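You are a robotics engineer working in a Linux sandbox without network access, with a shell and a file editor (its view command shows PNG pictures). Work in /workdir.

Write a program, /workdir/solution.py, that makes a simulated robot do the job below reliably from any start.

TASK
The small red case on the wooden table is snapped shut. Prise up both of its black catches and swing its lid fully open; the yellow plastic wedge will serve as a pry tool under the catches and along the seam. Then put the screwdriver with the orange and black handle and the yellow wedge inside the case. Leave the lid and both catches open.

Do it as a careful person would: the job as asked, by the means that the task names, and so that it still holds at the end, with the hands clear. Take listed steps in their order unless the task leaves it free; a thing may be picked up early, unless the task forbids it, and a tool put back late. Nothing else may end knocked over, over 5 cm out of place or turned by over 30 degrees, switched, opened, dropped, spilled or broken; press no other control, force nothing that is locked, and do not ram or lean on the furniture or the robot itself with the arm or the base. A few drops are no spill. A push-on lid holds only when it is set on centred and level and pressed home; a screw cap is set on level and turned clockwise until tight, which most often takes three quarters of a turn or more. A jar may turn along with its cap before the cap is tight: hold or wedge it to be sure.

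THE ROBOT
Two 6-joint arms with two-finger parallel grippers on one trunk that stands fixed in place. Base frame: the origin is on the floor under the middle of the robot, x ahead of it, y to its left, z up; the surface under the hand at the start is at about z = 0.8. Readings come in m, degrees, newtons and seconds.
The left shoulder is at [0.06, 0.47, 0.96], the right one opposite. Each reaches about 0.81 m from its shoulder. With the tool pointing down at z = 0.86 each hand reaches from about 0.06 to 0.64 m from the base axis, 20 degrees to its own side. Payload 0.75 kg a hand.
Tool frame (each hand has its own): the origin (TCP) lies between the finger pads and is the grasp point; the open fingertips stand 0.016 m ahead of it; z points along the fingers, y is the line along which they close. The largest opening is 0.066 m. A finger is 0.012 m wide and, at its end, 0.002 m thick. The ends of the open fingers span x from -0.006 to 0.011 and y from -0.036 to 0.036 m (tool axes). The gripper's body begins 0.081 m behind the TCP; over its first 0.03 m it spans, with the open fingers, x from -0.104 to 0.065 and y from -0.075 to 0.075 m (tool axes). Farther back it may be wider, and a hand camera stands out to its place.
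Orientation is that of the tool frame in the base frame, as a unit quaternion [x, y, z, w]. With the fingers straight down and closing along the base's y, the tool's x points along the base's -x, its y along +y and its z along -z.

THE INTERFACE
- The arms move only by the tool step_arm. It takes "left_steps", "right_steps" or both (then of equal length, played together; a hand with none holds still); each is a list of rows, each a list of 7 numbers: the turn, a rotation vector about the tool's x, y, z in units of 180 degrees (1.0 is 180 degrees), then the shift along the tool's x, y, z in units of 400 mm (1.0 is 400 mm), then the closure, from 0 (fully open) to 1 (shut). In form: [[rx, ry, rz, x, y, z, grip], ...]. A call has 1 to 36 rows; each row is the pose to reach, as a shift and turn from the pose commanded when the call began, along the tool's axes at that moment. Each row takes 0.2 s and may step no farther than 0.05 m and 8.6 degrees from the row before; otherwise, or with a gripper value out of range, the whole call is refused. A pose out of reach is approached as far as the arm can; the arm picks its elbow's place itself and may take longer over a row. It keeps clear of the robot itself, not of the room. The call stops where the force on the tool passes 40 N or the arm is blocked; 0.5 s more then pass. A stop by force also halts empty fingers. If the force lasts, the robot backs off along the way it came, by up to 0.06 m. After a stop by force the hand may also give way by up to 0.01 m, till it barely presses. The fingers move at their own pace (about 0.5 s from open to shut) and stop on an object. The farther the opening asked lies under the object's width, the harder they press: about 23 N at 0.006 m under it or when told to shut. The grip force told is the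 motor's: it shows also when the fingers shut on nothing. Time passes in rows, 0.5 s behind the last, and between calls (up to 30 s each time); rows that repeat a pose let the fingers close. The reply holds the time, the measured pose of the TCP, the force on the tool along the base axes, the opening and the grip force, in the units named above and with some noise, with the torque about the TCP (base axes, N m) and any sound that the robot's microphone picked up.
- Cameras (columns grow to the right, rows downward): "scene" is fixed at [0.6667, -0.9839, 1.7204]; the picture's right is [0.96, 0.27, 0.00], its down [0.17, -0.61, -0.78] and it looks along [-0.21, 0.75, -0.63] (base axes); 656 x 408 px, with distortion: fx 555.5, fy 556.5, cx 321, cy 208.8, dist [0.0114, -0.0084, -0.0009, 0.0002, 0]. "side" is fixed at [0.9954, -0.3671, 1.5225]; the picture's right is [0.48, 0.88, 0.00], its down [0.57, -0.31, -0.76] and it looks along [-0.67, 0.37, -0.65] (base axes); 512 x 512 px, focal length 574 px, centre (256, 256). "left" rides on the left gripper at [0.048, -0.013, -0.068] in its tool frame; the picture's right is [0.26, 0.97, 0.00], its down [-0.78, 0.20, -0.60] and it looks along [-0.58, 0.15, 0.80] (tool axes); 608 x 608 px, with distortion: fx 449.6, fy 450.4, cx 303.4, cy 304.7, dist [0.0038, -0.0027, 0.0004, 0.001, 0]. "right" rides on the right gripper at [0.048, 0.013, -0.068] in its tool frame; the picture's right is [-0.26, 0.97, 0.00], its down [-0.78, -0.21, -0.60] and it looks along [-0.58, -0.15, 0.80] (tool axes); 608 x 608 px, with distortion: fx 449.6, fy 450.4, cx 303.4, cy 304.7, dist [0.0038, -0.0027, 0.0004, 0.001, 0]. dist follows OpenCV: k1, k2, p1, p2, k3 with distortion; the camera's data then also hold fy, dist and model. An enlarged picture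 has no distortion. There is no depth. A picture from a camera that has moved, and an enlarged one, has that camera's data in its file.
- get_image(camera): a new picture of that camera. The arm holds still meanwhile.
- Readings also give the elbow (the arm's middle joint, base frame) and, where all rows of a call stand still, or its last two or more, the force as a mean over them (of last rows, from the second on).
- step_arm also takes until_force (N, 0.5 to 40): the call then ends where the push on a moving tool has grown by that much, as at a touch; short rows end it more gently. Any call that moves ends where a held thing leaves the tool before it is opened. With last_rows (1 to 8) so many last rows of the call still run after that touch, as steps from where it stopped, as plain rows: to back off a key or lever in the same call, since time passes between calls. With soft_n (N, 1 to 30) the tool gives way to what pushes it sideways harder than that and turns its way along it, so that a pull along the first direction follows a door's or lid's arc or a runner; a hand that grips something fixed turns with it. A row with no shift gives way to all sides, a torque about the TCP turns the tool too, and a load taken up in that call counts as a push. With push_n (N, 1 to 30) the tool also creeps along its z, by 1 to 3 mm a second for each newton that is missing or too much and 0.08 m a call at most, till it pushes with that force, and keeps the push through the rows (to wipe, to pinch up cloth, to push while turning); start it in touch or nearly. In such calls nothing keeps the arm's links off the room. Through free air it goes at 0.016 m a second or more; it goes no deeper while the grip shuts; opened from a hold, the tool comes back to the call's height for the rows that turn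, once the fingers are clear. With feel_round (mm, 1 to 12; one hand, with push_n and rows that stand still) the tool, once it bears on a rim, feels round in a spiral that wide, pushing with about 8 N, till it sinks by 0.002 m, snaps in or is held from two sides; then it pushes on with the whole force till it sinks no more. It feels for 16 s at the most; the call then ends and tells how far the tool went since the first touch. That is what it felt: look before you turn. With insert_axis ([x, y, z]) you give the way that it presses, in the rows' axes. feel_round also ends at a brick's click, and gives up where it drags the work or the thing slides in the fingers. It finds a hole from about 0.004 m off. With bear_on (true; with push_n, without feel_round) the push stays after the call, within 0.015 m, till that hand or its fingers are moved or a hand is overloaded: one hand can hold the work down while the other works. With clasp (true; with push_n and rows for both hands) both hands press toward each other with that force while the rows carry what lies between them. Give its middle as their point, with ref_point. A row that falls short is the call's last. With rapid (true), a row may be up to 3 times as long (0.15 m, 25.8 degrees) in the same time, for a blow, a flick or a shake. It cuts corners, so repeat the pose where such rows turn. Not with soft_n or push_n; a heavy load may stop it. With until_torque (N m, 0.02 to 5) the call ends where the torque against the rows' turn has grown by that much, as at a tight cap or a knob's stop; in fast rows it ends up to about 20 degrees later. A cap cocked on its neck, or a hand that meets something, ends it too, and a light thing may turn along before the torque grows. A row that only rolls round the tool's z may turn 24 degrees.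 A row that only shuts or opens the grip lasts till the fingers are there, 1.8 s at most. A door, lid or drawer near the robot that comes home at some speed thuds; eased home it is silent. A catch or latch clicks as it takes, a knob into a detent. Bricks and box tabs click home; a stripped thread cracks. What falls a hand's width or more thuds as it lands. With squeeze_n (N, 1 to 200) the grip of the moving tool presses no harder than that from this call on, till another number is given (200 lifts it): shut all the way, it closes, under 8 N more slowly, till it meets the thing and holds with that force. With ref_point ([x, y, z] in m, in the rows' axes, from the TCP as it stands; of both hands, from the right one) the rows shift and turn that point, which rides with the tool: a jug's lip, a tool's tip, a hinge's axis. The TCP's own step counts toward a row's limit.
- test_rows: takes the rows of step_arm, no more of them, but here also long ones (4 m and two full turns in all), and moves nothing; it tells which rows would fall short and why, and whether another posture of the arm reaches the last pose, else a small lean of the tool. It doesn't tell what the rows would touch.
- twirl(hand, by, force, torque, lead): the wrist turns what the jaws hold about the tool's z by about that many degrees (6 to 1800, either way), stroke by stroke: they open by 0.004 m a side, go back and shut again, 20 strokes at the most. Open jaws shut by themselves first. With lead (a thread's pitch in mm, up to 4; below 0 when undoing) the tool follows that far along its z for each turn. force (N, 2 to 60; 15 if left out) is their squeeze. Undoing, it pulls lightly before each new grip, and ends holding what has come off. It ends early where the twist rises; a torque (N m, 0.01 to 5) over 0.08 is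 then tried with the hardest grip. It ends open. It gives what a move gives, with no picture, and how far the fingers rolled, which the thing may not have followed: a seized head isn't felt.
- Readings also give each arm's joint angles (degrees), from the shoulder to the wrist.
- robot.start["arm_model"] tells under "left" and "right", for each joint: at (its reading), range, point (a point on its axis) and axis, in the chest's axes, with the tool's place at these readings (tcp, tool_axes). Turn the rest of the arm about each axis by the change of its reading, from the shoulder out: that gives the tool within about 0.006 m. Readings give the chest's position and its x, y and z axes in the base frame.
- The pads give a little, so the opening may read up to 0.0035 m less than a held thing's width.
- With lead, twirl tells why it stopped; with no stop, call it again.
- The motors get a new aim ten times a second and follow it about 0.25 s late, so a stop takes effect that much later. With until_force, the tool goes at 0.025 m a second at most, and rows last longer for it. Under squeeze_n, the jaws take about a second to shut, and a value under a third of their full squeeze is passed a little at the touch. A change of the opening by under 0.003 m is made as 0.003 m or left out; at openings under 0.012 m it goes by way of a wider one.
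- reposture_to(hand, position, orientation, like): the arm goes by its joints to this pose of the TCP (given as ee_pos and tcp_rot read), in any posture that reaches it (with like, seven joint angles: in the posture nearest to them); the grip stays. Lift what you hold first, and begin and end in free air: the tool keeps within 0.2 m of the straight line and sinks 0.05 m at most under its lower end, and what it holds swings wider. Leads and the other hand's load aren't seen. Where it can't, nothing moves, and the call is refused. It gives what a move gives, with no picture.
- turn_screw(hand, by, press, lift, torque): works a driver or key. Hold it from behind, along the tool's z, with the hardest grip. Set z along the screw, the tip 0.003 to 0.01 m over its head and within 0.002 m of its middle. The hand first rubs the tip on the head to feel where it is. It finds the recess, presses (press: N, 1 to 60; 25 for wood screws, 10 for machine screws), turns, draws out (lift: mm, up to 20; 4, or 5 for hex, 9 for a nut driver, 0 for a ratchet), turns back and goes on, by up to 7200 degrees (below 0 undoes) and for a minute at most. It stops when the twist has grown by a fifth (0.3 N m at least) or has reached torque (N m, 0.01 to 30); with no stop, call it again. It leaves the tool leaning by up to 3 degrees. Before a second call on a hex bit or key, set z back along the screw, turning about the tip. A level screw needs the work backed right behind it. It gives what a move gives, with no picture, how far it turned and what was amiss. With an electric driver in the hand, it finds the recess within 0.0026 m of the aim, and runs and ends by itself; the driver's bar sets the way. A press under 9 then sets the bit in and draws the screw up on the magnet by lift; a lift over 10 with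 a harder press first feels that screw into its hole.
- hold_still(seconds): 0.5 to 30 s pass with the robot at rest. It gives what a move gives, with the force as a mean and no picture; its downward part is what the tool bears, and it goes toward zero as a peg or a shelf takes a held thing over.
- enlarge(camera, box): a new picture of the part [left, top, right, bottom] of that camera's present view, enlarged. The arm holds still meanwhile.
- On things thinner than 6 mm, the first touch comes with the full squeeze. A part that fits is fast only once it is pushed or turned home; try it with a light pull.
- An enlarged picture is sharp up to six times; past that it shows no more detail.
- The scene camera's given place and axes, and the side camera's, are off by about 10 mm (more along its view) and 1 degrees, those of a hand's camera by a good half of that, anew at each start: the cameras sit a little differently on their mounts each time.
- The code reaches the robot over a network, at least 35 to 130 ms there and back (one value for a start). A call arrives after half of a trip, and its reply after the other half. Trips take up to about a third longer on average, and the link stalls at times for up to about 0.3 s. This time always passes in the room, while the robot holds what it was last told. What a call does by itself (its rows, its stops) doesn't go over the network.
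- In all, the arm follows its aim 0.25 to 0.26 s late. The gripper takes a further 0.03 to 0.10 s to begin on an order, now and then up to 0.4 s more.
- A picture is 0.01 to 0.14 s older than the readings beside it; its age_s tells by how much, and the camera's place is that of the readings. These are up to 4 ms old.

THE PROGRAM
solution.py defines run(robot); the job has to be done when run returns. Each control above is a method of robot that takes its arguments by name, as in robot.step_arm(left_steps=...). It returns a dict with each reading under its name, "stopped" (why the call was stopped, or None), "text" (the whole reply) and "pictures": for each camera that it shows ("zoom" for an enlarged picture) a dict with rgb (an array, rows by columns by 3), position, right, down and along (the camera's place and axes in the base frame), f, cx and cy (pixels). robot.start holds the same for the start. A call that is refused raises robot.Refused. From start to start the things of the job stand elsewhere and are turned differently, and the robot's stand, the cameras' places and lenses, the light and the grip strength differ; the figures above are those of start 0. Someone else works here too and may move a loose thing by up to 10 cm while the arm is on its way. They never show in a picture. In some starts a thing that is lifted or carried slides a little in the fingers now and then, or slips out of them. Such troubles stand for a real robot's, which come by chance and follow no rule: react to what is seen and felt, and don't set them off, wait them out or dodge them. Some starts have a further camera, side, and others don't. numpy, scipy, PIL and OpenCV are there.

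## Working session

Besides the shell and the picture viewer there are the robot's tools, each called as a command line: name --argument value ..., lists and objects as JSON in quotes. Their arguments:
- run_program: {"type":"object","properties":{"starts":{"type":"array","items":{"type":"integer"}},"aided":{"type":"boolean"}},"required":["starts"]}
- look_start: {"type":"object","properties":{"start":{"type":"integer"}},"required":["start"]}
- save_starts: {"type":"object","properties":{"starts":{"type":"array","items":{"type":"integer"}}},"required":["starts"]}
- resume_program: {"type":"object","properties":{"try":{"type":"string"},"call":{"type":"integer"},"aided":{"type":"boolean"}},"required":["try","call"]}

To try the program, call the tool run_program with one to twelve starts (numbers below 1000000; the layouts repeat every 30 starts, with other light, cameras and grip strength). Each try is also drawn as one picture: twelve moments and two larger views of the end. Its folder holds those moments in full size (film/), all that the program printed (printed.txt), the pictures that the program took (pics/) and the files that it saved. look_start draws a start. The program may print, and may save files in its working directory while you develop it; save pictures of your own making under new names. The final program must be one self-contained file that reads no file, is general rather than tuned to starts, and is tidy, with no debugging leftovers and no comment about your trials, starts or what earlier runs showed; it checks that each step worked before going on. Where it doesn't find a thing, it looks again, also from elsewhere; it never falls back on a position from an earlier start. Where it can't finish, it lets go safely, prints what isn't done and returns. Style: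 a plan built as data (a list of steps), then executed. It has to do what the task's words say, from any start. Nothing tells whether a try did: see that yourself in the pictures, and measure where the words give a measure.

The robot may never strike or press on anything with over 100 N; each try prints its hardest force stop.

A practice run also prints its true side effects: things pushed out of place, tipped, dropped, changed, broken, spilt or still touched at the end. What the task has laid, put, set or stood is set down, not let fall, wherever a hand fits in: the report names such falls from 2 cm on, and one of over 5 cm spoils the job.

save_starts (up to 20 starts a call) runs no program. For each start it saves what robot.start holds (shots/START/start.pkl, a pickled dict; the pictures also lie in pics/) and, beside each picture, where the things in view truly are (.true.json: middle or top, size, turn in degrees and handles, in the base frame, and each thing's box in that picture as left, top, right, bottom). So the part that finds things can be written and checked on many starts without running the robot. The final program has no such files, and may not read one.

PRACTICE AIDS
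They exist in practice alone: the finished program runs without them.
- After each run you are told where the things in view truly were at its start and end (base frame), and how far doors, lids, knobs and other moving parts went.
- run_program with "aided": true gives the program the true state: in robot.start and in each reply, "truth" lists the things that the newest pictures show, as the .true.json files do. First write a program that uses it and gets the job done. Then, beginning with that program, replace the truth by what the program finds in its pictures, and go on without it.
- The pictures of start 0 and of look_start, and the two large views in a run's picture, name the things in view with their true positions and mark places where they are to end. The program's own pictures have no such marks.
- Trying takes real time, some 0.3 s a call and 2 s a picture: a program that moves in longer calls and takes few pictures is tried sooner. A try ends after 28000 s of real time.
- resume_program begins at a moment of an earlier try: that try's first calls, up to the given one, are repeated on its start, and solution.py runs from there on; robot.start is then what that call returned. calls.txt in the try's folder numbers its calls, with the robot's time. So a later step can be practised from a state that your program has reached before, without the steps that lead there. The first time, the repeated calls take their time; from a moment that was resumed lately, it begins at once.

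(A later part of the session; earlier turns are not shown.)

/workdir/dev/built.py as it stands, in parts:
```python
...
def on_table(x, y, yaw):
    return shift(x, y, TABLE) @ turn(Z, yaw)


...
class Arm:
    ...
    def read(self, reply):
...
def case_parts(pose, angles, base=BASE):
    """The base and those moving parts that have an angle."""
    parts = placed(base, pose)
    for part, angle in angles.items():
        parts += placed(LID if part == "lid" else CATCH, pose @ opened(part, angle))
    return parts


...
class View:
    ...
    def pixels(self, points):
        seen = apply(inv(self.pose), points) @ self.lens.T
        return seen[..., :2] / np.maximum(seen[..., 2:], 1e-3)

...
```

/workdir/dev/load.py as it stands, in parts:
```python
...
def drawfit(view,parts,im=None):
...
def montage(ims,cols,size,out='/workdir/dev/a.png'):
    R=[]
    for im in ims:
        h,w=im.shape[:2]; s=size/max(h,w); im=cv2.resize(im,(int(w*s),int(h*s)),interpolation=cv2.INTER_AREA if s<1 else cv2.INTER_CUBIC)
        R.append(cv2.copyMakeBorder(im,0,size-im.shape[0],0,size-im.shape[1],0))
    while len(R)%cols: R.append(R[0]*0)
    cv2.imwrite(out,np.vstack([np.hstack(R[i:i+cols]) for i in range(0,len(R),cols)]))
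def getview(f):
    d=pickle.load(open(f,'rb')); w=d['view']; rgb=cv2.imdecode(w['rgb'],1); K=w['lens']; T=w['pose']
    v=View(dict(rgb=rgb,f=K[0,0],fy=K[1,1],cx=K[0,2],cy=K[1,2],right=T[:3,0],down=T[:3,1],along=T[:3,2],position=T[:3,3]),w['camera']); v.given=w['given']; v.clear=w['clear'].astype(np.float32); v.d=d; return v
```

View /workdir/dev/a.png

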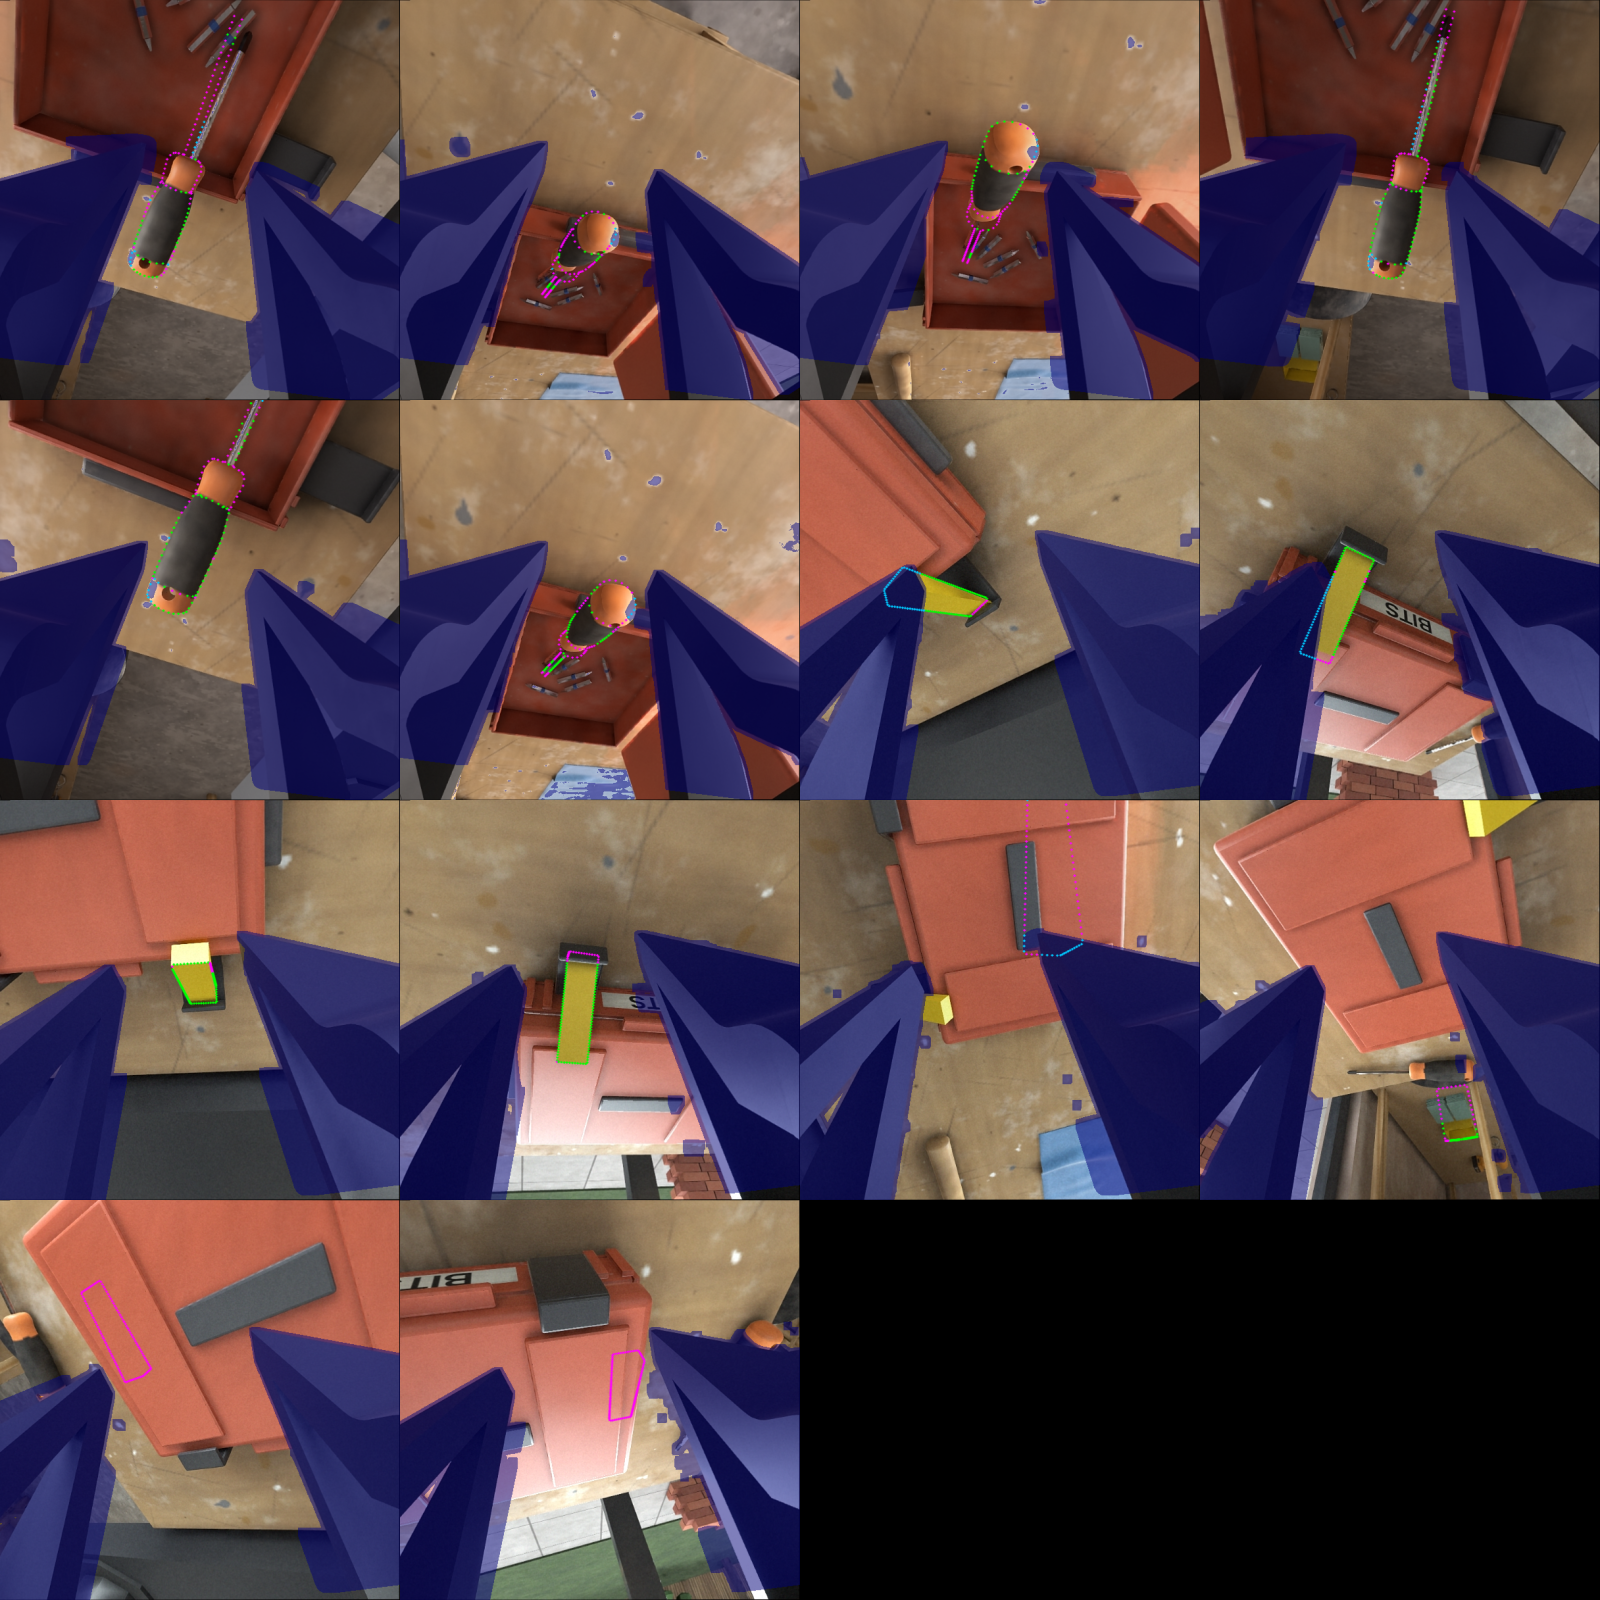

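```bash
cd /workdir && for s in 120 126; do echo "#### $s"; awk '/== step 7/{f=1} f{print; n++} n>34{exit}' runs/027_start$s/out.txt | cut -c1-215; done
```

```text
#### 120
== step 7 swing the lid open at call 115, t 260 real 598s
  [116] t264 l n11 to [0.36 0.47 1.09] err [-0.8 -2.4  2.1] dq [ 0.5 -0.2 -0.2 -0.1  0.2  0.4] F [ 2. -1. -7.] op66.0 L80.0 R80.0 lid0 case[0.513, -0.02] -90.0 
    fit#60 sight_case scene@117 found 301 share 0.86 x [-0.001 -0.003  0.001  0.003 -0.002  0.001]
    learn innov [ 0.5 -0.7  0.8] [-0.1 -0.2  0. ] chi 0 case [ 0.509 -0.023 -0.283]
    angle lid 0.0 L80.0 R80.0 lid0 case[0.513, -0.02] -90.0 | 94 93 83 40 35 33 33 31 18 7 7 4 4 2 3 21 19 21 5 5 4 1 1 0 0 0 0 0 0 0 0 0 0
  [118] t268 l n12 to [0.402 0.1   0.996] err [ 0.7  1.6 -1.9] dq [-0.1  0.1  0.2 -0.1  0.   0.1] F [-12.  12.  -3.] op66.0 L80.0 R80.0 lid0 case[0.513, -0.02] -90.0 
    fit#62 sight_case left@119 found 213 share 0.79 x [ 0.001  0.001  0.002 -0.     0.    -0.   ]
    learn innov [ 0.1 -0.1 -0.4] [0.1 0.  0.1] chi 0 case [ 0.509 -0.023 -0.28 ]
  [120] t273 l n12 to [0.36 0.47 1.09] err [ 0.2 -0.3  1.9] dq [-0.  -0.1 -0.2  0.1  0.  -0.2] F [13. -1.  5.] op66.0 L80.0 R80.0 lid0 case[0.513, -0.02] -90.0 
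  [121] t279 r n27 to [ 0.336 -0.037  0.904] err [-0.6  0.2 -0. ] dq [ 0.  -0.1  0.2  0.1 -0.2 -0.4] F [2. 3. 6.] op20.8 L80.0 R80.0 lid0 case[0.513, -0.02] -90.0 
    fit#63 check_hold right@122 found 95 share 0.99 x [-0.001  0.001 -0.007  5.674 -0.036]
    fit#64 sight_case scene@123 found 266 share 0.89 x [-0.002 -0.003 -0.001  0.003 -0.003 -0.002]
    learn innov [-0.4 -0.4 -1.5] [-0.1 -0.2 -0. ] chi 0 case [ 0.509 -0.023 -0.279]
  [124] t282 r n3 to [ 0.334 -0.038  0.854] err [ 0.3 -0.1  0.6] dq [-0.1  0.1 -0.3  0.3  0.4  0.1] F [2. 4. 5.] op20.7 L80.0 R80.0 lid0 case[0.513, -0.02] -90.0 
  [125] t283 r n2 to [ 0.348 -0.038  0.854] err [ 0.6 -0.3  0.9] dq [-0.1 -0.1  0.   0.  -0.  -0. ] F [ -9. -14.   2.] op20.7 L80.0 R80.0 lid0 case[0.513, -0.02] -90.0 
  [126] t285 r n4 to [ 0.364 -0.038  0.854] err [-2.1  1.4 -0.7] dq [ 0.3  0.1 -0.  -0.1  0.1  0.4] F [-11. -16.   0.] op20.7 L80.0 R80.0 lid0 case[0.514, -0.02] -90.0 
  [128] t296 r n44 to [ 0.637 -0.106  1.009] err [-0.8 -0.6  4. ] dq [ 0.1 -0.4 -0.   0.8  0.3 -1. ] F [-16. -12.   2.] op19.8 L80.0 R80.0 lid43.7 case[0.707, -0.03] -51.0 
  [129] t297 r n1 to [ 0.621 -0.113  1.015] err [ 0.7 -0.  -3.7] dq [-0.1  0.3  0.1 -0.4 -0.2  0.2] F [17. 13. -5.] op20.4 L80.0 R80.0 lid40.3 case[0.707, -0.03] -51.0 
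** DROP right at [ 0.621 -0.113  1.012] call 129
!! call 131: Could not swing the lid open: test drop ['attempt:1439', 'open_lid:1380', 'line:294']
  [134] t305 r n4 to [ 0.602 -0.116  1.076] err [-0.2  1.  -0.9] dq [ 0.1  0.2 -0.1 -0.2  0.2  0.3] F [ 1. -1. -8.] op40.0 L80.0 R80.0 lid0 case[0.707, -0.03] -51.0 
  [135] t311 r n13 to [ 0.36 -0.47  1.09] err [-1.   0.4  3.4] dq [ 0.1 -0.3 -0.4 -0.   0.4 -0.1] F [12.  1.  4.] op40.0 L80.0 R80.0 lid0 case[0.707, -0.03] -51.0 
    search ['scene'] 1 0.27 [  0.741   0.07  264.   ]
  [138] t321 r n38 to [ 0.389 -0.308  1.099] err [-1.5 -1.1  2.2] dq [-0.1 -0.6  0.3 -0.  -0.1  0. ] F [11.  3.  7.] op40.0 L80.0 R80.0 lid0 case[0.707, -0.03] -51.0 
    search ['right'] 1 0.28 [ 0.543 -0.146  0.   ]
  [140] t325 r n9 to [ 0.567 -0.315  1.059] err [1.1 2.  0.9] dq [ 0.2  0.1 -0.2 -0.1 -0.3 -0.5] F [-17.  -4.  -7.] op40.0 L80.0 R80.0 lid0 case[0.707, -0.03] -51.0 
    search ['right'] 1 0.75 [  0.636  -0.314 348.   ]
  [142] t328 r n8 to [ 0.633 -0.361  0.967] err [-0.8  1.3  3.2] dq [ 0.2 -0.3  0.  -0.1  0.1 -0. ] F [-8. -1. -1.] op40.0 L80.0 R80.0 lid0 case[0.707, -0.03] -51.0 
    search ['right'] 1 0.86 [  0.636  -0.314 348.   ]
    fit#65 fit right@143 found 68 share 0.62 x [ 0.     0.    -5.088]
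    fit#66 fit right@143 found 68 share 0.62 x [ 0.     0.    -5.088]
    fit#67 fit right@143 found 110 share 1.00 x [-0.001 -0.001 -5.048]
    fit#68 fit right@143 found 49 share 0.45 x [0.002 0.002 2.155]
    fit#69 fit right@143 found 49 share 0.45 x [0.002 0.002 2.155]
    fit#70 fit right@143 found 38 share 0.35 x [-0.    -0.003  5.204]
#### 126
== step 7 swing the lid open at call 138, t 321 real 729s
  [139] t325 l n11 to [0.36 0.47 1.09] err [-0.1 -0.5  1.9] dq [ 0.1 -0.1 -0.3 -0.1  0.3 -0.2] F [ 1. -1. -8.] op66.1 L80.0 R80.0 lid0 case[0.47, 0.009] -90.0 
    fit#59 sight_case scene@140 found 303 share 0.92 x [ 0.001 -0.     0.001  0.001  0.     0.   ]
    learn innov [ 0.5 -0.6  0.4] [ 0.  -0.   0.1] chi 0 case [ 0.47   0.008 -0.038]
    angle lid 0.0 L80.0 R80.0 lid0 case[0.47, 0.009] -90.0 | 95 94 87 74 65 62 43 38 37 25 11 2 1 1 0 0 0 0 0 0 1 16 18 16 0 0 0 0 0 0 0 0 0
  [141] t329 l n12 to [0.359 0.142 1.005] err [ 0.3  1.  -1.8] dq [-0.1  0.1  0.1 -0.1  0.   0.3] F [-9. 11. -3.] op66.1 L80.0 R80.0 lid0 case[0.47, 0.009] -90.0 
    fit#61 sight_case left@142 found 238 share 0.83 x [-0.     0.004  0.001 -0.001 -0.    -0.001]
    learn innov [ 0.1 -0.1 -0.9] [-0.   0.2  0.1] chi 2 case [ 0.47   0.008 -0.023]
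  [143] t333 l n12 to [0.36 0.47 1.09] err [-0.  -0.1 -0.1] dq [-0.1 -0.2  0.2  0.1 -0.2 -0.4] F [13. -1.  5.] op66.1 L80.0 R80.0 lid0 case[0.47, 0.009] -90.0 
  [144] t340 r n27 to [ 0.296 -0.006  0.902] err [ 0.6 -0.  -0.7] dq [-0.1  0.2 -0.3  0.2  0.2 -0.4] F [2. 3. 6.] op20.5 L80.0 R80.0 lid0 case[0.47, 0.009] -90.0 
    fit#62 check_hold right@145 found 61 share 0.79 x [ 0.     0.001 -0.008  4.382  0.371]
    fit#63 sight_case scene@146 found 300 share 0.91 x [-0.001 -0.    -0.001  0.    -0.002 -0.   ]
    learn innov [ 0.  -0.2 -0.5] [-0.1 -0.  -0.1] chi 0 case [ 0.47   0.008 -0.023]
  [147] t342 r n3 to [ 0.294 -0.007  0.854] err [ 0.7 -0.3  0.8] dq [-0.2 -0.1  0.   0.3 -0.  -0.5] F [1. 4. 6.] op20.5 L80.0 R80.0 lid0 case[0.47, 0.009] -90.0 
  [148] t344 r n2 to [ 0.308 -0.007  0.854] err [ 0.1  0.4 -0. ] dq [ 0.   0.2 -0.3 -0.1  0.3  0.3] F [ -7. -18.   0.] op20.5 L80.0 R80.0 lid0 case[0.47, 0.009] -90.0 
  [149] t346 r n4 to [ 0.324 -0.007  0.854] err [-4.2  0.2  0.4] dq [ 0.4 -0.2  0.2  0.3  0.3  0.2] F [-10. -17.   2.] op20.5 L80.0 R80.0 lid0 case[0.47, 0.009] -90.0 
  [151] t356 r n44 to [ 0.589 -0.084  1.02 ] err [-1.5 -0.2  1.4] dq [ 0.1 -0.4  0.5 -0.5 -0.2  0.5] F [-14. -12.  -0.] op20.9 L80.0 R80.0 lid0 case[0.641, 0.008] -56.0 {'heard': 'thud'}
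  [152] t359 r n5 to [ 0.508 -0.114  1.031] err [-0.9 -1.6  1.5] dq [-0.  -0.4  0.5 -0.8 -0.1  0.7] F [14. 12. -2.] op20.5 L80.0 R80.0 lid0 case[0.641, 0.008] -56.0 
  [153] t364 r n10 to [ 0.47  -0.412  0.9  ] err [-1.7  1.  -2.4] dq [ 0.1  0.2  0.3  0.2 -0.   0.1] F [-1.  0.  3.] op20.1 L80.0 R80.0 lid0 case[0.641, 0.008] -56.0 
    fit#64 sight_case scene@154 found 14 share 0.03 x [-0.006  0.004 -0.01   0.005  0.005  0.002]
    fit#65 sight_case scene@154 found 53 share 0.13 x [ 0.02   0.138  0.147  0.016 -0.     0.001]
!! call 154: Could not swing the lid open: the case's lid or catch is not to be seen ['attempt:1439', 'open_lid:1382', 'look_at_lid:1357', 'read_angle:816']
    fit#66 sight_case scene@156 found 16 share 0.04 x [-0.007  0.007 -0.018  0.004  0.007  0.001]
    fit#67 sight_case scene@156 found 50 share 0.12 x [ 0.021  0.137  0.151  0.016  0.    -0.   ]
!! call 156: Could not swing the lid open: the case's lid or catch is not to be seen ['attempt:1439', 'open_lid:1364', 'look_at_lid:1357', 'read_angle:816']
    fit#68 sight_case scene@158 found 15 share 0.04 x [-0.006  0.004 -0.011  0.005  0.005  0.002]
    fit#69 sight_case scene@158 found 55 share 0.14 x [ 0.021  0.139  0.148  0.015 -0.     0.001]
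!! call 158: Could not swing the lid open: the case's lid or catch is not to be seen ['attempt:1439', 'open_lid:1364', 'look_at_lid:1357', 'read_angle:816']
  [160] t372 r n11 to [ 0.323 -0.17   0.894] err [-0.9 -1.7  0.6] dq [-0.1 -0.4  0.5  0.1 -0.2 -0.3] F [11. 12. -3.] op19.8 L80.0 R80.0 lid0 case[0.641, 0.008] -56.0 
  [162] t378 r n11 to [ 0.47  -0.412  0.9  ] err [ 0.7 -1.   2.2] dq [-0.4 -0.3 -0.   0.6 -0.1 -0.4] F [-2.  0. -8.] op0.0 L80.0 R80.0 lid0 case[0.641, 0.008] -56.0 
    fit#70 sight_case scene@163 found 12 share 0.03 x [-0.002  0.002  0.031  0.002  0.003  0.   ]
    fit#71 sight_case scene@163 found 52 share 0.13 x [ 0.021  0.139  0.149  0.015 -0.     0.001]
!! call 163: Could not swing the lid open: the case's lid or catch is not to be seen ['attempt:1439', 'open_lid:1364', 'look_at_lid:1357', 'read_angle:816']
  [166] t384 r n7 to [ 0.36 -0.47  1.09] err [-1.3 -0.2  3.2] dq [-0.1 -0.4 -0.2  0.   0.3  0.1] F [ 2.  1. -8.] op39.9 L80.0 R80.0 lid0 case[0.641, 0.008] -56.0 
    search ['scene'] 1 0.81 [  0.315  -0.17  264.   ]
```

```bash
cd /workdir && for s in 122 125; do echo "#### $s"; grep -n -B4 '!! call' runs/027_start$s/out.txt | cut -c1-230 | head -60; done
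```

```text
#### 122
68-    fit#23 fit right@41 found 62 share 0.60 x [ 0.    -0.002  2.238]
69-    fit#24 fit right@41 found 29 share 0.26 x [-0.003 -0.004 -8.253]
70-    fit#25 fit right@41 found 28 share 0.25 x [-0.003 -0.001 -8.39 ]
71-    fit#26 fit right@41 found 44 share 0.40 x [-0.004  0.007  8.011]
72:!! call 42: Could not take the wedge: stopped in row 3 (right hand): the force on the tool passed its limit at 40 N (the readings are from after the stop); the commanded pose is now the measured one ['attempt:1439', 'have_wedge
--
78-    fit#29 fit right@47 found 74 share 0.67 x [-0.001 -0.002  3.27 ]
79-    fit#30 fit right@47 found 57 share 0.52 x [ 0.004 -0.002  2.13 ]
80-    fit#31 fit right@47 found 31 share 0.28 x [-0.002  0.    -7.782]
81-    fit#32 fit right@47 found 49 share 0.45 x [ 0.004 -0.003 -2.221]
82:!! call 48: Could not take the wedge: stopped in row 3 (right hand): the force on the tool passed its limit at 40 N (the readings are from after the stop); the commanded pose is now the measured one ['attempt:1439', 'have_wedge
--
88-    fit#35 fit right@53 found 74 share 0.67 x [-0.001 -0.001  3.301]
89-    fit#36 fit right@53 found 56 share 0.51 x [ 0.004 -0.001  2.875]
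90-    fit#37 fit right@53 found 30 share 0.27 x [-0.002  0.001 -7.665]
91-    fit#38 fit right@53 found 49 share 0.45 x [ 0.004 -0.003 -2.025]
92:!! call 54: Could not take the wedge: stopped in row 3 (right hand): the force on the tool passed its limit at 40 N (the readings are from after the stop); the commanded pose is now the measured one ['attempt:1439', 'have_wedge
--
98-    fit#41 fit right@59 found 74 share 0.67 x [-0.001 -0.002  3.26 ]
99-    fit#42 fit right@59 found 57 share 0.52 x [ 0.004 -0.002  2.602]
100-    fit#43 fit right@59 found 26 share 0.24 x [-0.001 -0.001 -8.619]
101-    fit#44 fit right@59 found 50 share 0.45 x [ 0.004 -0.003 -2.246]
102:!! call 60: Could not take the wedge: stopped in row 3 (right hand): the force on the tool passed its limit at 40 N (the readings are from after the stop); the commanded pose is now the measured one ['attempt:1439', 'have_wedg
--
108-    fit#47 fit right@65 found 73 share 0.66 x [-0.    -0.002  3.302]
109-    fit#48 fit right@65 found 57 share 0.52 x [ 0.004 -0.001  2.649]
110-    fit#49 fit right@65 found 30 share 0.27 x [-0.002  0.001 -7.598]
111-    fit#50 fit right@65 found 49 share 0.45 x [ 0.004 -0.003 -2.215]
112:!! call 66: Could not take the wedge: stopped in row 3 (right hand): the force on the tool passed its limit at 40 N (the readings are from after the stop); the commanded pose is now the measured one ['attempt:1439', 'have_wedg
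--
118-    fit#53 fit right@71 found 74 share 0.67 x [-0.001 -0.001  3.281]
119-    fit#54 fit right@71 found 57 share 0.52 x [ 0.004 -0.002  2.691]
120-    fit#55 fit right@71 found 31 share 0.28 x [-0.002  0.001 -7.627]
121-    fit#56 fit right@71 found 49 share 0.45 x [ 0.004 -0.003 -2.164]
122:!! call 72: Could not take the wedge: stopped in row 5 (right hand): the force on the tool passed its limit at 40 N (the readings are from after the stop); the commanded pose is now the measured one ['attempt:1439', 'have_wedg
--
128-    fit#59 fit right@77 found 73 share 0.66 x [-0.001 -0.001  3.202]
129-    fit#60 fit right@77 found 57 share 0.52 x [ 0.004 -0.002  2.693]
130-    fit#61 fit right@77 found 31 share 0.28 x [-0.002  0.001 -7.784]
131-    fit#62 fit right@77 found 49 share 0.45 x [ 0.004 -0.003 -2.15 ]
132:!! call 78: Could not take the wedge: stopped in row 5 (right hand): the force on the tool passed its limit at 40 N (the readings are from after the stop); the commanded pose is now the measured one ['attempt:1439', 'have_wedg
--
138-    fit#65 fit right@83 found 73 share 0.66 x [-0.    -0.001  3.268]
139-    fit#66 fit right@83 found 56 share 0.51 x [ 0.004 -0.002  2.841]
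140-    fit#67 fit right@83 found 30 share 0.27 x [-0.001  0.001 -7.664]
141-    fit#68 fit right@83 found 49 share 0.45 x [ 0.004 -0.003 -2.061]
142:!! call 84: Could not take the wedge: stopped in row 6 (right hand): the force on the tool passed its limit at 40 N (the readings are from after the stop); the commanded pose is now the measured one ['attempt:1439', 'have_wedg
--
148-    fit#71 fit right@89 found 74 share 0.67 x [-0.001 -0.001  3.319]
149-    fit#72 fit right@89 found 57 share 0.52 x [ 0.004 -0.002  2.649]
150-    fit#73 fit right@89 found 28 share 0.25 x [-0.002  0.    -7.995]
151-    fit#74 fit right@89 found 49 share 0.45 x [ 0.004 -0.003 -2.149]
152:!! call 90: Could not take the wedge: stopped in row 4 (right hand): the force on the tool passed its limit at 40 N (the readings are from after the stop); the commanded pose is now the measured one ['attempt:1439', 'have_wedg
#### 125
130-    fit#43 check_hold right@90 found 80 share 1.00 x [ -0.002  -0.     -0.001 -21.92    0.156]
131-  [91] t206 l n10 to [0.36 0.47 1.09] err [-0.9  0.5 -0.4] dq [-0.2 -0.3  0.4  0.2 -0.3 -0.3] F [ 1. -1. -8.] op66.1 L0 R80.0 lid0 case[0.471, 0.043] -90.0 
132-  [92] t211 r n14 to [0.489 0.027 0.968] err [ 2.9 -0.3 -0.8] dq [-0.2  0.6 -0.9  0.3  0.4 -0.4] F [-10. -16.  -0.] op20.9 L0 R80.0 lid0 case[0.471, 0.043] -90.0 
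133-** DROP right at [0.492 0.027 0.967] call 92
134:!! call 94: Could not prise up the left catch: test drop ['attempt:1439', 'open_catch:1302', 'travel:883']
--
151-    fit#52 fit right@106 found 63 share 0.57 x [ 0.001  0.003 -0.184]
152-    fit#53 fit right@106 found 62 share 0.56 x [ 0.001 -0.008  0.151]
153-    fit#54 fit right@106 found 62 share 0.56 x [ 0.005 -0.015  9.885]
154-    fit#55 fit right@106 found 64 share 0.58 x [ 0.001 -0.009 13.69 ]
155:!! call 106: Could not prise up the left catch: the wedge cannot be taken where it lies ['attempt:1439', 'open_catch:1294', 'have_wedge:1212']
--
161-    fit#58 fit right@111 found 61 share 0.55 x [0.001 0.003 0.283]
162-    fit#59 fit right@111 found 61 share 0.55 x [-0.    -0.008  0.111]
163-    fit#60 fit right@111 found 61 share 0.55 x [ 0.004 -0.015  9.773]
164-    fit#61 fit right@111 found 65 share 0.59 x [ 0.001 -0.009 13.742]
165:!! call 112: Could not prise up the left catch: stopped in row 3 (right hand): the force on the tool passed its limit at 40 N (the readings are from after the stop); the commanded pose is now the measured one ['attempt:1439', 
--
181-    fit#70 fit right@123 found 64 share 0.58 x [0.001 0.003 0.076]
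182-    fit#71 fit right@123 found 63 share 0.57 x [ 0.    -0.008  0.149]
183-    fit#72 fit right@123 found 62 share 0.56 x [ 0.004 -0.015  9.848]
184-    fit#73 fit right@123 found 66 share 0.60 x [ 0.001 -0.009 13.796]
185:!! call 123: Could not prise up the left catch: the wedge cannot be taken where it lies ['attempt:1439', 'open_catch:1294', 'have_wedge:1212']
--
191-    fit#76 fit right@128 found 49 share 0.45 x [0.001 0.003 3.886]
192-    fit#77 fit right@128 found 62 share 0.56 x [ 0.    -0.008  0.419]
193-    fit#78 fit right@128 found 63 share 0.57 x [ 0.004 -0.015 10.212]
194-    fit#79 fit right@128 found 65 share 0.59 x [ 0.001 -0.009 13.833]
195:!! call 129: Could not prise up the left catch: stopped in row 3 (right hand): the force on the tool passed its limit at 40 N (the readings are from after the stop); the commanded pose is now the measured one ['attempt:1439', 
--
211-    fit#88 fit right@140 found 55 share 0.50 x [0.001 0.003 2.788]
212-    fit#89 fit right@140 found 63 share 0.57 x [ 0.    -0.008  0.229]
213-    fit#90 fit right@140 found 63 share 0.57 x [ 0.004 -0.015  9.975]
214-    fit#91 fit right@140 found 65 share 0.59 x [ 0.001 -0.009 13.7  ]
215:!! call 140: Could not prise up the left catch: the wedge cannot be taken where it lies ['attempt:1439', 'open_catch:1294', 'have_wedge:1212']
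--
231-    fit#100 fit right@151 found 62 share 0.56 x [0.001 0.003 1.665]
232-    fit#101 fit right@151 found 63 share 0.57 x [ 0.    -0.008  0.175]
233-    fit#102 fit right@151 found 62 share 0.56 x [ 0.004 -0.015  9.892]
234-    fit#103 fit right@151 found 66 share 0.60 x [ 0.001 -0.009 13.717]
235:!! call 151: Could not prise up the left catch: the wedge cannot be taken where it lies ['attempt:1439', 'open_catch:1294', 'have_wedge:1212']
--
251-    fit#112 fit right@162 found 63 share 0.57 x [0.001 0.003 0.58 ]
252-    fit#113 fit right@162 found 61 share 0.55 x [ 0.    -0.008 -0.132]
253-    fit#114 fit right@162 found 61 share 0.55 x [ 0.004 -0.015  9.628]
254-    fit#115 fit right@162 found 67 share 0.61 x [ 0.001 -0.009 13.712]
255:!! call 162: Could not prise up the left catch: the wedge cannot be taken where it lies ['attempt:1439', 'open_catch:1294', 'have_wedge:1212']
--
271-    fit#124 fit right@173 found 61 share 0.55 x [0.001 0.003 0.083]
272-    fit#125 fit right@173 found 62 share 0.56 x [ 0.    -0.008  0.195]
273-    fit#126 fit right@173 found 63 share 0.57 x [ 0.004 -0.015  9.979]
274-    fit#127 fit right@173 found 66 share 0.60 x [ 0.001 -0.009 13.761]
275:!! call 173: Could not prise up the left catch: the wedge cannot be taken where it lies ['attempt:1439', 'open_catch:1294', 'have_wedge:1212']
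```

```bash
cd /workdir && sed -n 56,66p runs/027_start122/out.txt | cut -c1-200; awk '/^--- (40|42|48) /{f=1} /^--- (43|49|44) /{f=0} f' runs/027_start122/texts.txt | grep -v '^left' | cut -c1-220; python - <<'E'
import json,glob
for f in sorted(glob.glob('/workdir/shots/*/pics/*scene*.true.json'),key=lambda f:int(f.split('/')[3])):
    t=json.load(open(f)); t=t if isinstance(t,list) else t['things']; d={x['name']:x for x in t}
    g=lambda n:[(k,v.get('centre',v.get('top')),v.get('yaw')) for k,v in d.items() if n in k][0][1:]
    try: print(f.split('/')[3],g('wedge'),g('screwdriver'),d['bit case']['centre'][:2])
    except Exception as e: print(f,e)
E
```

```text
  [36] t86 l n46 to [0.483 0.274 0.987] err [ 1.3 -0.3  1.1] dq [-0.1 -0.  -0.1  0.1 -0.2  0.1] F [-8.  4.  0.] op66.0 L0 R0 lid0 case[0.52, 0.046] -90.0 
    search ['left'] 3 0.57 [  0.414   0.265 168.   ]
    fit#18 fit left@37 found 113 share 0.86 x [ 0.001 -0.001  5.103]
    fit#19 fit left@37 found 113 share 0.86 x [ 0.004 -0.001  5.102]
    fit#20 fit left@37 found 35 share 0.31 x [-0.003 -0.     0.32 ]
  [38] t89 l n8 to [0.36 0.47 1.09] err [0.1 0.2 2.1] dq [ 0.1 -0.  -0.4 -0.2  0.3 -0.3] F [15. -1.  6.] op66.0 L0 R0 lid0 case[0.52, 0.046] -90.0 
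== step 4 take the wedge at call 38, t 89 real 183s
    search ['scene'] 1 0.86 [  0.561  -0.215 240.   ]
  [40] t94 r n15 to [ 0.581 -0.167  0.964] err [-1.  -1.4 -1.1] dq [-0.  -0.6  1.3 -0.1 -0.6 -0. ] F [-28. -16.  -7.] op66.0 L0 R0 lid0 case[0.52, 0.046] -90.0 
    search ['right'] 1 0.86 [  0.561  -0.218 240.   ]
    fit#21 fit right@41 found 79 share 0.68 x [-0.001 -0.005  3.84 ]
--- 40 step_arm {'right_steps': ([-0.0222, 0.068, -0.1851, 0.8771, -0.3739, 0.3099, 0.0], 19)}
time: 94.2
right_ee_pos: [0.5787, -0.1763, 0.9602]
right_tcp_rot: [0.85, 0.518, 0.094, 0.01]
right_wrist_force: [-17.6, -10.4, -2.6]
right_mean force: [-27.79, -16.25, -6.7]
right_moment: [-0.28, 0.25, -0.04]
right_opening: 0.066
right_gripper_force: 0.0
right_joint angles: [29.8, 47.3, 0.0, 35.7, -0.7, 86.2, 147.0]
right_elbow: [0.286, -0.3401, 1.12]
right joints allow a turn about the tool's z of: [20.0, -320.0]
--- 42 step_arm {'right_steps': ([-0.0573, 0.0686, 0.4947, -0.1588, -0.3379, -0.2862, 0.0], 36)}
time: 96.7
right_ee_pos: [0.5703, -0.1745, 0.963]
right_tcp_rot: [0.796, 0.599, 0.091, 0.026]
right_wrist_force: [-17.1, -9.9, -2.4]
right_moment: [-0.24, 0.21, 0.01]
right_opening: 0.066
right_gripper_force: 0.0
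right_joint angles: [30.7, 44.9, 0.0, 39.6, -1.8, 84.8, 136.7]
right_elbow: [0.278, -0.3399, 1.13]
right joints allow a turn about the tool's z of: [30.0, -310.0]
stops so far: 1, the hardest at 40 N
stopped in row 3 (right hand): the force on the tool passed its limit at 40 N (the readings are from after the stop); the commanded pose is now the measured one
--- 48 step_arm {'right_steps': ([-0.0781, 0.0618, 0.5087, -0.0948, -0.3699, -0.2896, 0.0], 36)}
time: 110.3
right_ee_pos: [0.568, -0.16, 0.9656]
right_tcp_rot: [0.707, 0.702, 0.076, 0.036]
right_wrist_force: [-29.6, -18.6, -8.8]
right_moment: [-0.01, -0.24, 0.02]
right_opening: 0.066
right_gripper_force: 0.1
right_joint angles: [32.1, 49.5, 0.0, 30.3, -2.0, 90.7, 122.3]
right_elbow: [0.2859, -0.328, 1.109]
right joints allow a turn about the tool's z of: [50.0, -290.0]
stops so far: 2, the hardest at 40 N
stopped in row 3 (right hand): the force on the tool passed its limit at 40 N (the readings are from after the stop); the commanded pose is now the measured one
0 ([0.48, -0.31, 0.807], -7.0) ([0.535, 0.223, 0.815], 175.0) [0.513, -0.02]
1 ([0.38, -0.203, 0.807], -136.0) ([0.333, 0.174, 0.815], 86.0) [0.47, -0.004]
2 ([0.576, -0.19, 0.807], 63.0) ([0.363, 0.267, 0.815], 173.0) [0.52, 0.046]
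3 ([0.442, -0.394, 0.807], 83.0) ([0.336, 0.206, 0.815], 59.0) [0.47, -0.06]
4 ([0.438, -0.432, 0.807], 96.0) ([0.283, 0.128, 0.815], -68.0) [0.47, -0.112]
5 ([0.447, -0.154, 0.807], -125.0) ([0.509, 0.251, 0.815], 15.0) [0.47, 0.042]
6 ([0.327, -0.179, 0.807], 116.0) ([0.327, 0.207, 0.815], -16.0) [0.47, 0.008]
7 ([0.271, -0.165, 0.807], -37.0) ([0.298, 0.225, 0.815], -153.0) [0.428, -0.02]
8 ([0.436, -0.245, 0.807], 44.0) ([0.544, 0.256, 0.815], -13.0) [0.47, 0.008]
9 ([0.522, -0.283, 0.807], -177.0) ([0.327, 0.238, 0.815], 134.0) [0.457, -0.02]
10 ([0.466, -0.207, 0.807], -77.0) ([0.553, 0.254, 0.815], -13.0) [0.47, 0.041]
11 ([0.313, -0.158, 0.807], 125.0) ([0.47, 0.276, 0.815], 170.0) [0.52, 0.027]
12 ([0.351, -0.203, 0.807], 50.0) ([0.491, 0.276, 0.815], 10.0) [0.47, 0.019]
13 ([0.555, -0.199, 0.807], -9.0) ([0.436, 0.237, 0.815], -142.0) [0.511, -0.02]
14 ([0.513, -0.233, 0.807], 16.0) ([0.33, 0.252, 0.815], -158.0) [0.47, 0.018]
15 ([0.329, -0.252, 0.807], 170.0) ([0.44, 0.236, 0.815], -169.0) [0.47, -0.005]
16 ([0.524, -0.202, 0.807], 162.0) ([0.605, 0.217, 0.815], 162.0) [0.521, -0.02]
17 ([0.489, -0.187, 0.807], -114.0) ([0.358, 0.252, 0.815], 155.0) [0.47, 0.013]
18 ([0.316, -0.258, 0.807], -59.0) ([0.338, 0.216, 0.815], -134.0) [0.518, -0.02]
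19 ([0.254, -0.194, 0.807], -163.0) ([0.416, 0.209, 0.815], -166.0) [0.422, -0.07]
```

```bash
cd /workdir && grep -n -B7 '!! call' runs/027_start123/out.txt | grep -v '^--' | grep -v 'fit right\|fit left' | cut -c1-210 | head -70; grep -n -B3 'fell short' runs/027_start139/out.txt | cut -c1-260
```

```text
139-  [101] t228 r press [-11.3  -0.   -4.1] off [-21.5  11.8  -1.4] FL [ 6. -8. 21.] FR [2. 0. 1.] op20.7 L25.2 R80.0 lid0 case[0.47, -0.06] -90.0 
140-  [102] t234 r n19 to [0.347 0.014 0.877] err [0.8 1.7 2.8] dq [-0.   0.  -0.6  0.2  0.3 -0.3] F [ 1. -2.  6.] op20.7 L80.0 R80.0 lid0 case[0.47, -0.059] -90.0 
141-  [103] t236 r n5 to [0.366 0.013 0.947] err [-0.5  1.2 -2.2] dq [ 0.2  0.6 -0.7 -0.1  0.6  0.1] F [-1. -0. -9.] op20.7 L80.0 R80.0 lid0 case[0.47, -0.059] -90.0 
142-  [104] t238 l press [-0.  -0.  -0.1] off [0.1 0.4 1.3] FL [-17.  11.  -2.] FR [ 0.  2. -8.] op66.0 L80.0 R80.0 lid0 case[0.47, -0.059] -90.0 
143-  [105] t240 l n5 to [0.505 0.059 0.945] err [-0.5 -0.7 -3.1] dq [ 0.   0.   0.7  0.4 -0.6 -0.4] F [ 24. -16.  -1.] op66.0 L80.0 R80.0 lid0 case[0.47, -0.059] -90.0 
144-  [106] t244 r n10 to [ 0.5   -0.249  0.964] err [-0.3 -0.5 -1.3] dq [-0.1  0.1  0.1  0.2  0.  -0.3] F [12.  9. -3.] op20.7 L80.0 R80.0 lid0 case[0.47, -0.059] -90.0 
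145-** DROP right at [ 0.499 -0.25   0.963] call 106
146:!! call 108: Could not prise up the left catch: test drop ['attempt:1439', 'open_catch:1324', 'look_at_catch:1286', 'park:891', 'travel:883']
196-  [146] t338 l n17 to [ 0.413 -0.035  0.999] err [ 0.1 -1.   1.1] dq [ 0.1 -0.1  0.1 -0.1 -0.3  0.1] F [-10.  22.  -5.] op66.0 L80.0 R80.0 lid105.0 case[0.475, -0.059] -90.0 
197-  [148] t341 l n7 to [ 0.416 -0.009  0.995] err [ 0.   0.1 -4.4] dq [-0.   0.3  0.2  0.1 -0.2 -0.1] F [ 10. -21.   1.] op66.0 L80.0 R80.0 lid105.0 case[0.475, -0.059] -90.0 
198-    fit#64 sight_case left@149 found 86 share 0.38 x [-0.     0.003 -0.004  0.003 -0.006 -0.001]
199-    fit#65 sight_case left@149 found 193 share 0.87 x [ 0.013  0.011 -0.003  0.003 -0.013  0.   ]
200-    learn innov [  5.2 -16.4   0.2] [ 0.8  0.6 -0.2] chi 43 case [ 0.472 -0.059  0.382]
201-    fit#66 sight_case left@149 found 136 share 0.84 x [ 0.001 -0.005  0.002  0.002 -0.    -0.001]
202-    learn innov [ 0.5 -0.3 -0.6] [ 0.1 -0.3  0.1] chi 2 case [ 0.472 -0.06   0.322]
203:!! call 149: Could not put the screwdriver inside: the case has moved ['attempt:1439', 'put_inside:1402', 'look_inside:1392', 'check_case:801']
250-  [187] t439 r n19 to [ 0.482 -0.14   0.891] err [-1.5 -0.5  0.6] dq [ 0.1 -0.4  0.6 -0.2 -0.2  0. ] F [-19. -15.  -3.] op20.7 L80.0 R80.0 lid105.0 case[0.474, -0.059] -89.0 
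251-    fit#85 sight_case scene@188 found 111 share 0.47 x [ 0.006 -0.006  0.    -0.002 -0.006  0.007]
252-    fit#86 sight_case scene@188 found 131 share 0.56 x [-0.025  0.017  0.005 -0.021 -0.03   0.018]
253-    search ['scene'] 1 0.52 [ 0.49  -0.065  0.   ]
254-    fit#87 sight_case scene@189 found 137 share 0.59 x [-0.009  0.049 -0.044 -0.064 -0.024  0.032]
255-    fit#88 sight_case scene@189 found 143 share 0.60 x [ 0.     0.077 -0.055 -0.094 -0.013  0.04 ]
256-    learn innov [-10.7 -14.5  31.1] [-0.5  2.8 -2.5] chi 22 case [ 0.456 -0.058  0.167]
257:!! call 189: Could not put the wedge inside: the case was not seen where it had been ['attempt:1439', 'put_inside:1406', 'lay:1117', 'check_case:799']
259-  [192] t448 r n17 to [ 0.457 -0.478  0.9  ] err [ 0.1 -0.5 -2.9] dq [-0.1  0.4  0.   0.2 -0.2 -0.2] F [2. 1. 6.] op20.7 L80.0 R80.0 lid105.0 case[0.474, -0.059] -89.0 
260-  [193] t453 l n17 to [ 0.415 -0.035  0.999] err [-0.2  1.2  3.3] dq [-0.  -0.9  1.2 -0.1 -0.6  0.4] F [-11.  23.  -5.] op51.6 L80.0 R80.0 lid105.0 case[0.474, -0.059] -89.0 
261-  [195] t456 l n7 to [ 0.417 -0.01   0.995] err [-0.5  0.3 -0.9] dq [ 0.  -0.1  0.3  0.  -0.2 -0. ] F [ 11. -21.   1.] op51.6 L80.0 R80.0 lid105.0 case[0.474, -0.059] -89.0 
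262-    fit#89 sight_case left@196 found 155 share 0.86 x [ 0.005  0.003 -0.005  0.004 -0.013  0.001]
263-    learn innov [  4.9 -14.5   0.6] [ 0.3  0.2 -0.3] chi 31 case [ 0.469 -0.061  0.456]
264-    fit#90 sight_case left@196 found 138 share 0.81 x [-0.    -0.005  0.001  0.001 -0.001 -0.   ]
265-    learn innov [-0.1 -1.3 -0.3] [-0.  -0.3  0.1] chi 3 case [ 0.469 -0.061  0.416]
266:!! call 196: Could not put the wedge inside: the case has moved ['attempt:1439', 'put_inside:1402', 'look_inside:1392', 'check_case:801']
271-    learn innov [ 0.1 -0.5  0.3] [ 0.1 -0.   0.1] chi 1 case [ 0.469 -0.061  0.392]
272-    fit#92 sight_case left@202 found 147 share 0.83 x [ 0.001 -0.003 -0.003  0.    -0.    -0.   ]
273-    learn innov [-0.1 -0.6 -0.1] [ 0.  -0.1 -0.2] chi 1 case [ 0.469 -0.061  0.433]
274-  [203] t474 l n15 to [0.36 0.47 1.09] err [-0.1 -0.4  1.6] dq [ 0.3 -0.1 -0.2 -0.3  0.1  0.1] F [14. -1.  5.] op59.7 L80.0 R80.0 lid105.0 case[0.474, -0.059] -89.0 
275-    fit#93 check_hold right@204 found 44 share 0.60 x [ 0.001 -0.     0.     0.098  0.43 ]
276-  [205] t477 r n10 to [ 0.431 -0.318  0.897] err [ 0.4 -0.3 -1.5] dq [-0.1  0.3 -0.2  0.1  0.1 -0.2] F [-13.  -7.  -2.] op20.7 L80.0 R80.0 lid105.0 case[0.474, -0.059] -89.0 
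277-** DROP right at [ 0.432 -0.318  0.895] call 205
278:!! call 207: Could not put the wedge inside: test drop ['attempt:1439', 'put_inside:1406', 'lay:1116', 'travel:883']
306-  [230] t526 r n7 to [ 0.482 -0.14   0.891] err [ 1.1 -2.   1.7] dq [-0.4 -0.4  0.4  0.3 -0.3  0.1] F [-18. -15.  -2.] op20.7 L80.0 R80.0 lid105.0 case[0.474, -0.059] -89.0 
307-    fit#106 sight_case scene@231 found 114 share 0.49 x [-0.001  0.     0.002 -0.004 -0.007  0.006]
308-    fit#107 sight_case scene@231 found 135 share 0.58 x [-0.019  0.016  0.005 -0.017 -0.021  0.014]
309-    search ['scene'] 1 0.52 [ 0.485 -0.065  0.   ]
310-    fit#108 sight_case scene@232 found 145 share 0.60 x [ 0.002  0.061 -0.041 -0.073 -0.008  0.032]
311-    fit#109 sight_case scene@232 found 143 share 0.59 x [ 0.005  0.068 -0.048 -0.081 -0.004  0.033]
312-    learn innov [-8.4 -9.8 32.7] [ 0.1  3.5 -2.3] chi 23 case [ 0.456 -0.059 -0.673]
313:!! call 232: Could not put the wedge inside: the case was not seen where it had been ['attempt:1439', 'put_inside:1406', 'lay:1117', 'check_case:799']
166-  [125] t286 r n7 to [0.395 0.005 0.928] err [ 0.1 -0.5  0.3] dq [-0.1 -0.2  0.3  0.1 -0.3  0.2] F [-1. -2. -7.] op20.7 L79.5 R80.0 lid0 case[0.422, -0.07] -90.0 
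167-  [126] t288 l press [-0.  -0.  -0.1] off [-0.1  0.7 -0.2] FL [11. -6.  2.] FR [ 0.  0. -6.] op66.0 L79.5 R80.0 lid0 case[0.422, -0.07] -90.0 
168-  [127] t290 l n5 to [0.462 0.045 0.948] err [-0.1 -1.3 -4.1] dq [ 0.1  0.6 -0.3  0.  -0.  -0.1] F [ 27. -19.  -0.] op66.0 L79.5 R80.0 lid0 case[0.422, -0.07] -90.0 
169:!! call 127: Could not prise up the left catch: the right hand fell short ['attempt:1439', 'open_catch:1318', 'line:294', 'follow:278', 'command:262']
```

```bash
cd /workdir && cat > dev/t38.py <<'E'
from load import *
ims=[]
for f in ('runs/027_start123/views/188_scene.pkl','runs/027_start123/views/231_scene.pkl'):
    v=getview(f); d=v.d; im=drawfit(v,case_parts(on_table(*d['state'][:3]),d['angles']))
    c=v.pixels(np.array([[d['state'][0],d['state'][1],.85]]))[0].astype(int); ims.append(im[max(0,c[1]-110):c[1]+70,c[0]-90:c[0]+110])
import re
for s in (120,123,124,126,129,131,133,136,139):
    print(s,[m for m in re.findall(r'sight_case scene@(\d+) found \d+ share ([\d.]+)',open(f'runs/027_start{s}/out.txt').read())][-9:])
montage(ims,2,700)
E
python dev/t38.py
```

```text
120 [('181', '0.08'), ('183', '0.05'), ('183', '0.08'), ('205', '0.05'), ('205', '0.08'), ('207', '0.05'), ('207', '0.08'), ('209', '0.05'), ('209', '0.08')]
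123 [('188', '0.56'), ('189', '0.59'), ('189', '0.60'), ('231', '0.49'), ('231', '0.58'), ('232', '0.60'), ('232', '0.59'), ('243', '0.53'), ('243', '0.57')]
124 [('3', '0.87'), ('19', '0.88'), ('35', '0.87'), ('119', '0.88'), ('125', '0.91'), ('152', '0.84'), ('173', '0.86'), ('191', '0.85')]
126 [('181', '0.13'), ('183', '0.04'), ('183', '0.13'), ('205', '0.03'), ('205', '0.13'), ('207', '0.03'), ('207', '0.13'), ('209', '0.03'), ('209', '0.13')]
129 [('3', '0.95'), ('18', '0.96'), ('34', '0.96'), ('111', '0.92'), ('117', '0.85'), ('125', '0.93')]
131 [('3', '0.97'), ('18', '0.98'), ('32', '0.98'), ('105', '0.95'), ('111', '0.96'), ('120', '0.80'), ('139', '0.79'), ('142', '0.80'), ('161', '0.75')]
133 [('3', '0.94'), ('18', '0.92'), ('34', '0.93'), ('138', '0.89'), ('144', '0.89'), ('152', '0.82')]
136 [('110', '0.93'), ('116', '0.89'), ('142', '0.89'), ('166', '0.86'), ('169', '0.85'), ('198', '0.86'), ('219', '0.92'), ('222', '0.93'), ('257', '0.92')]
139 [('135', '0.94'), ('159', '0.94'), ('165', '0.91'), ('173', '0.90'), ('205', '0.99'), ('241', '0.88'), ('278', '0.96'), ('281', '0.97'), ('322', '0.96')]
```

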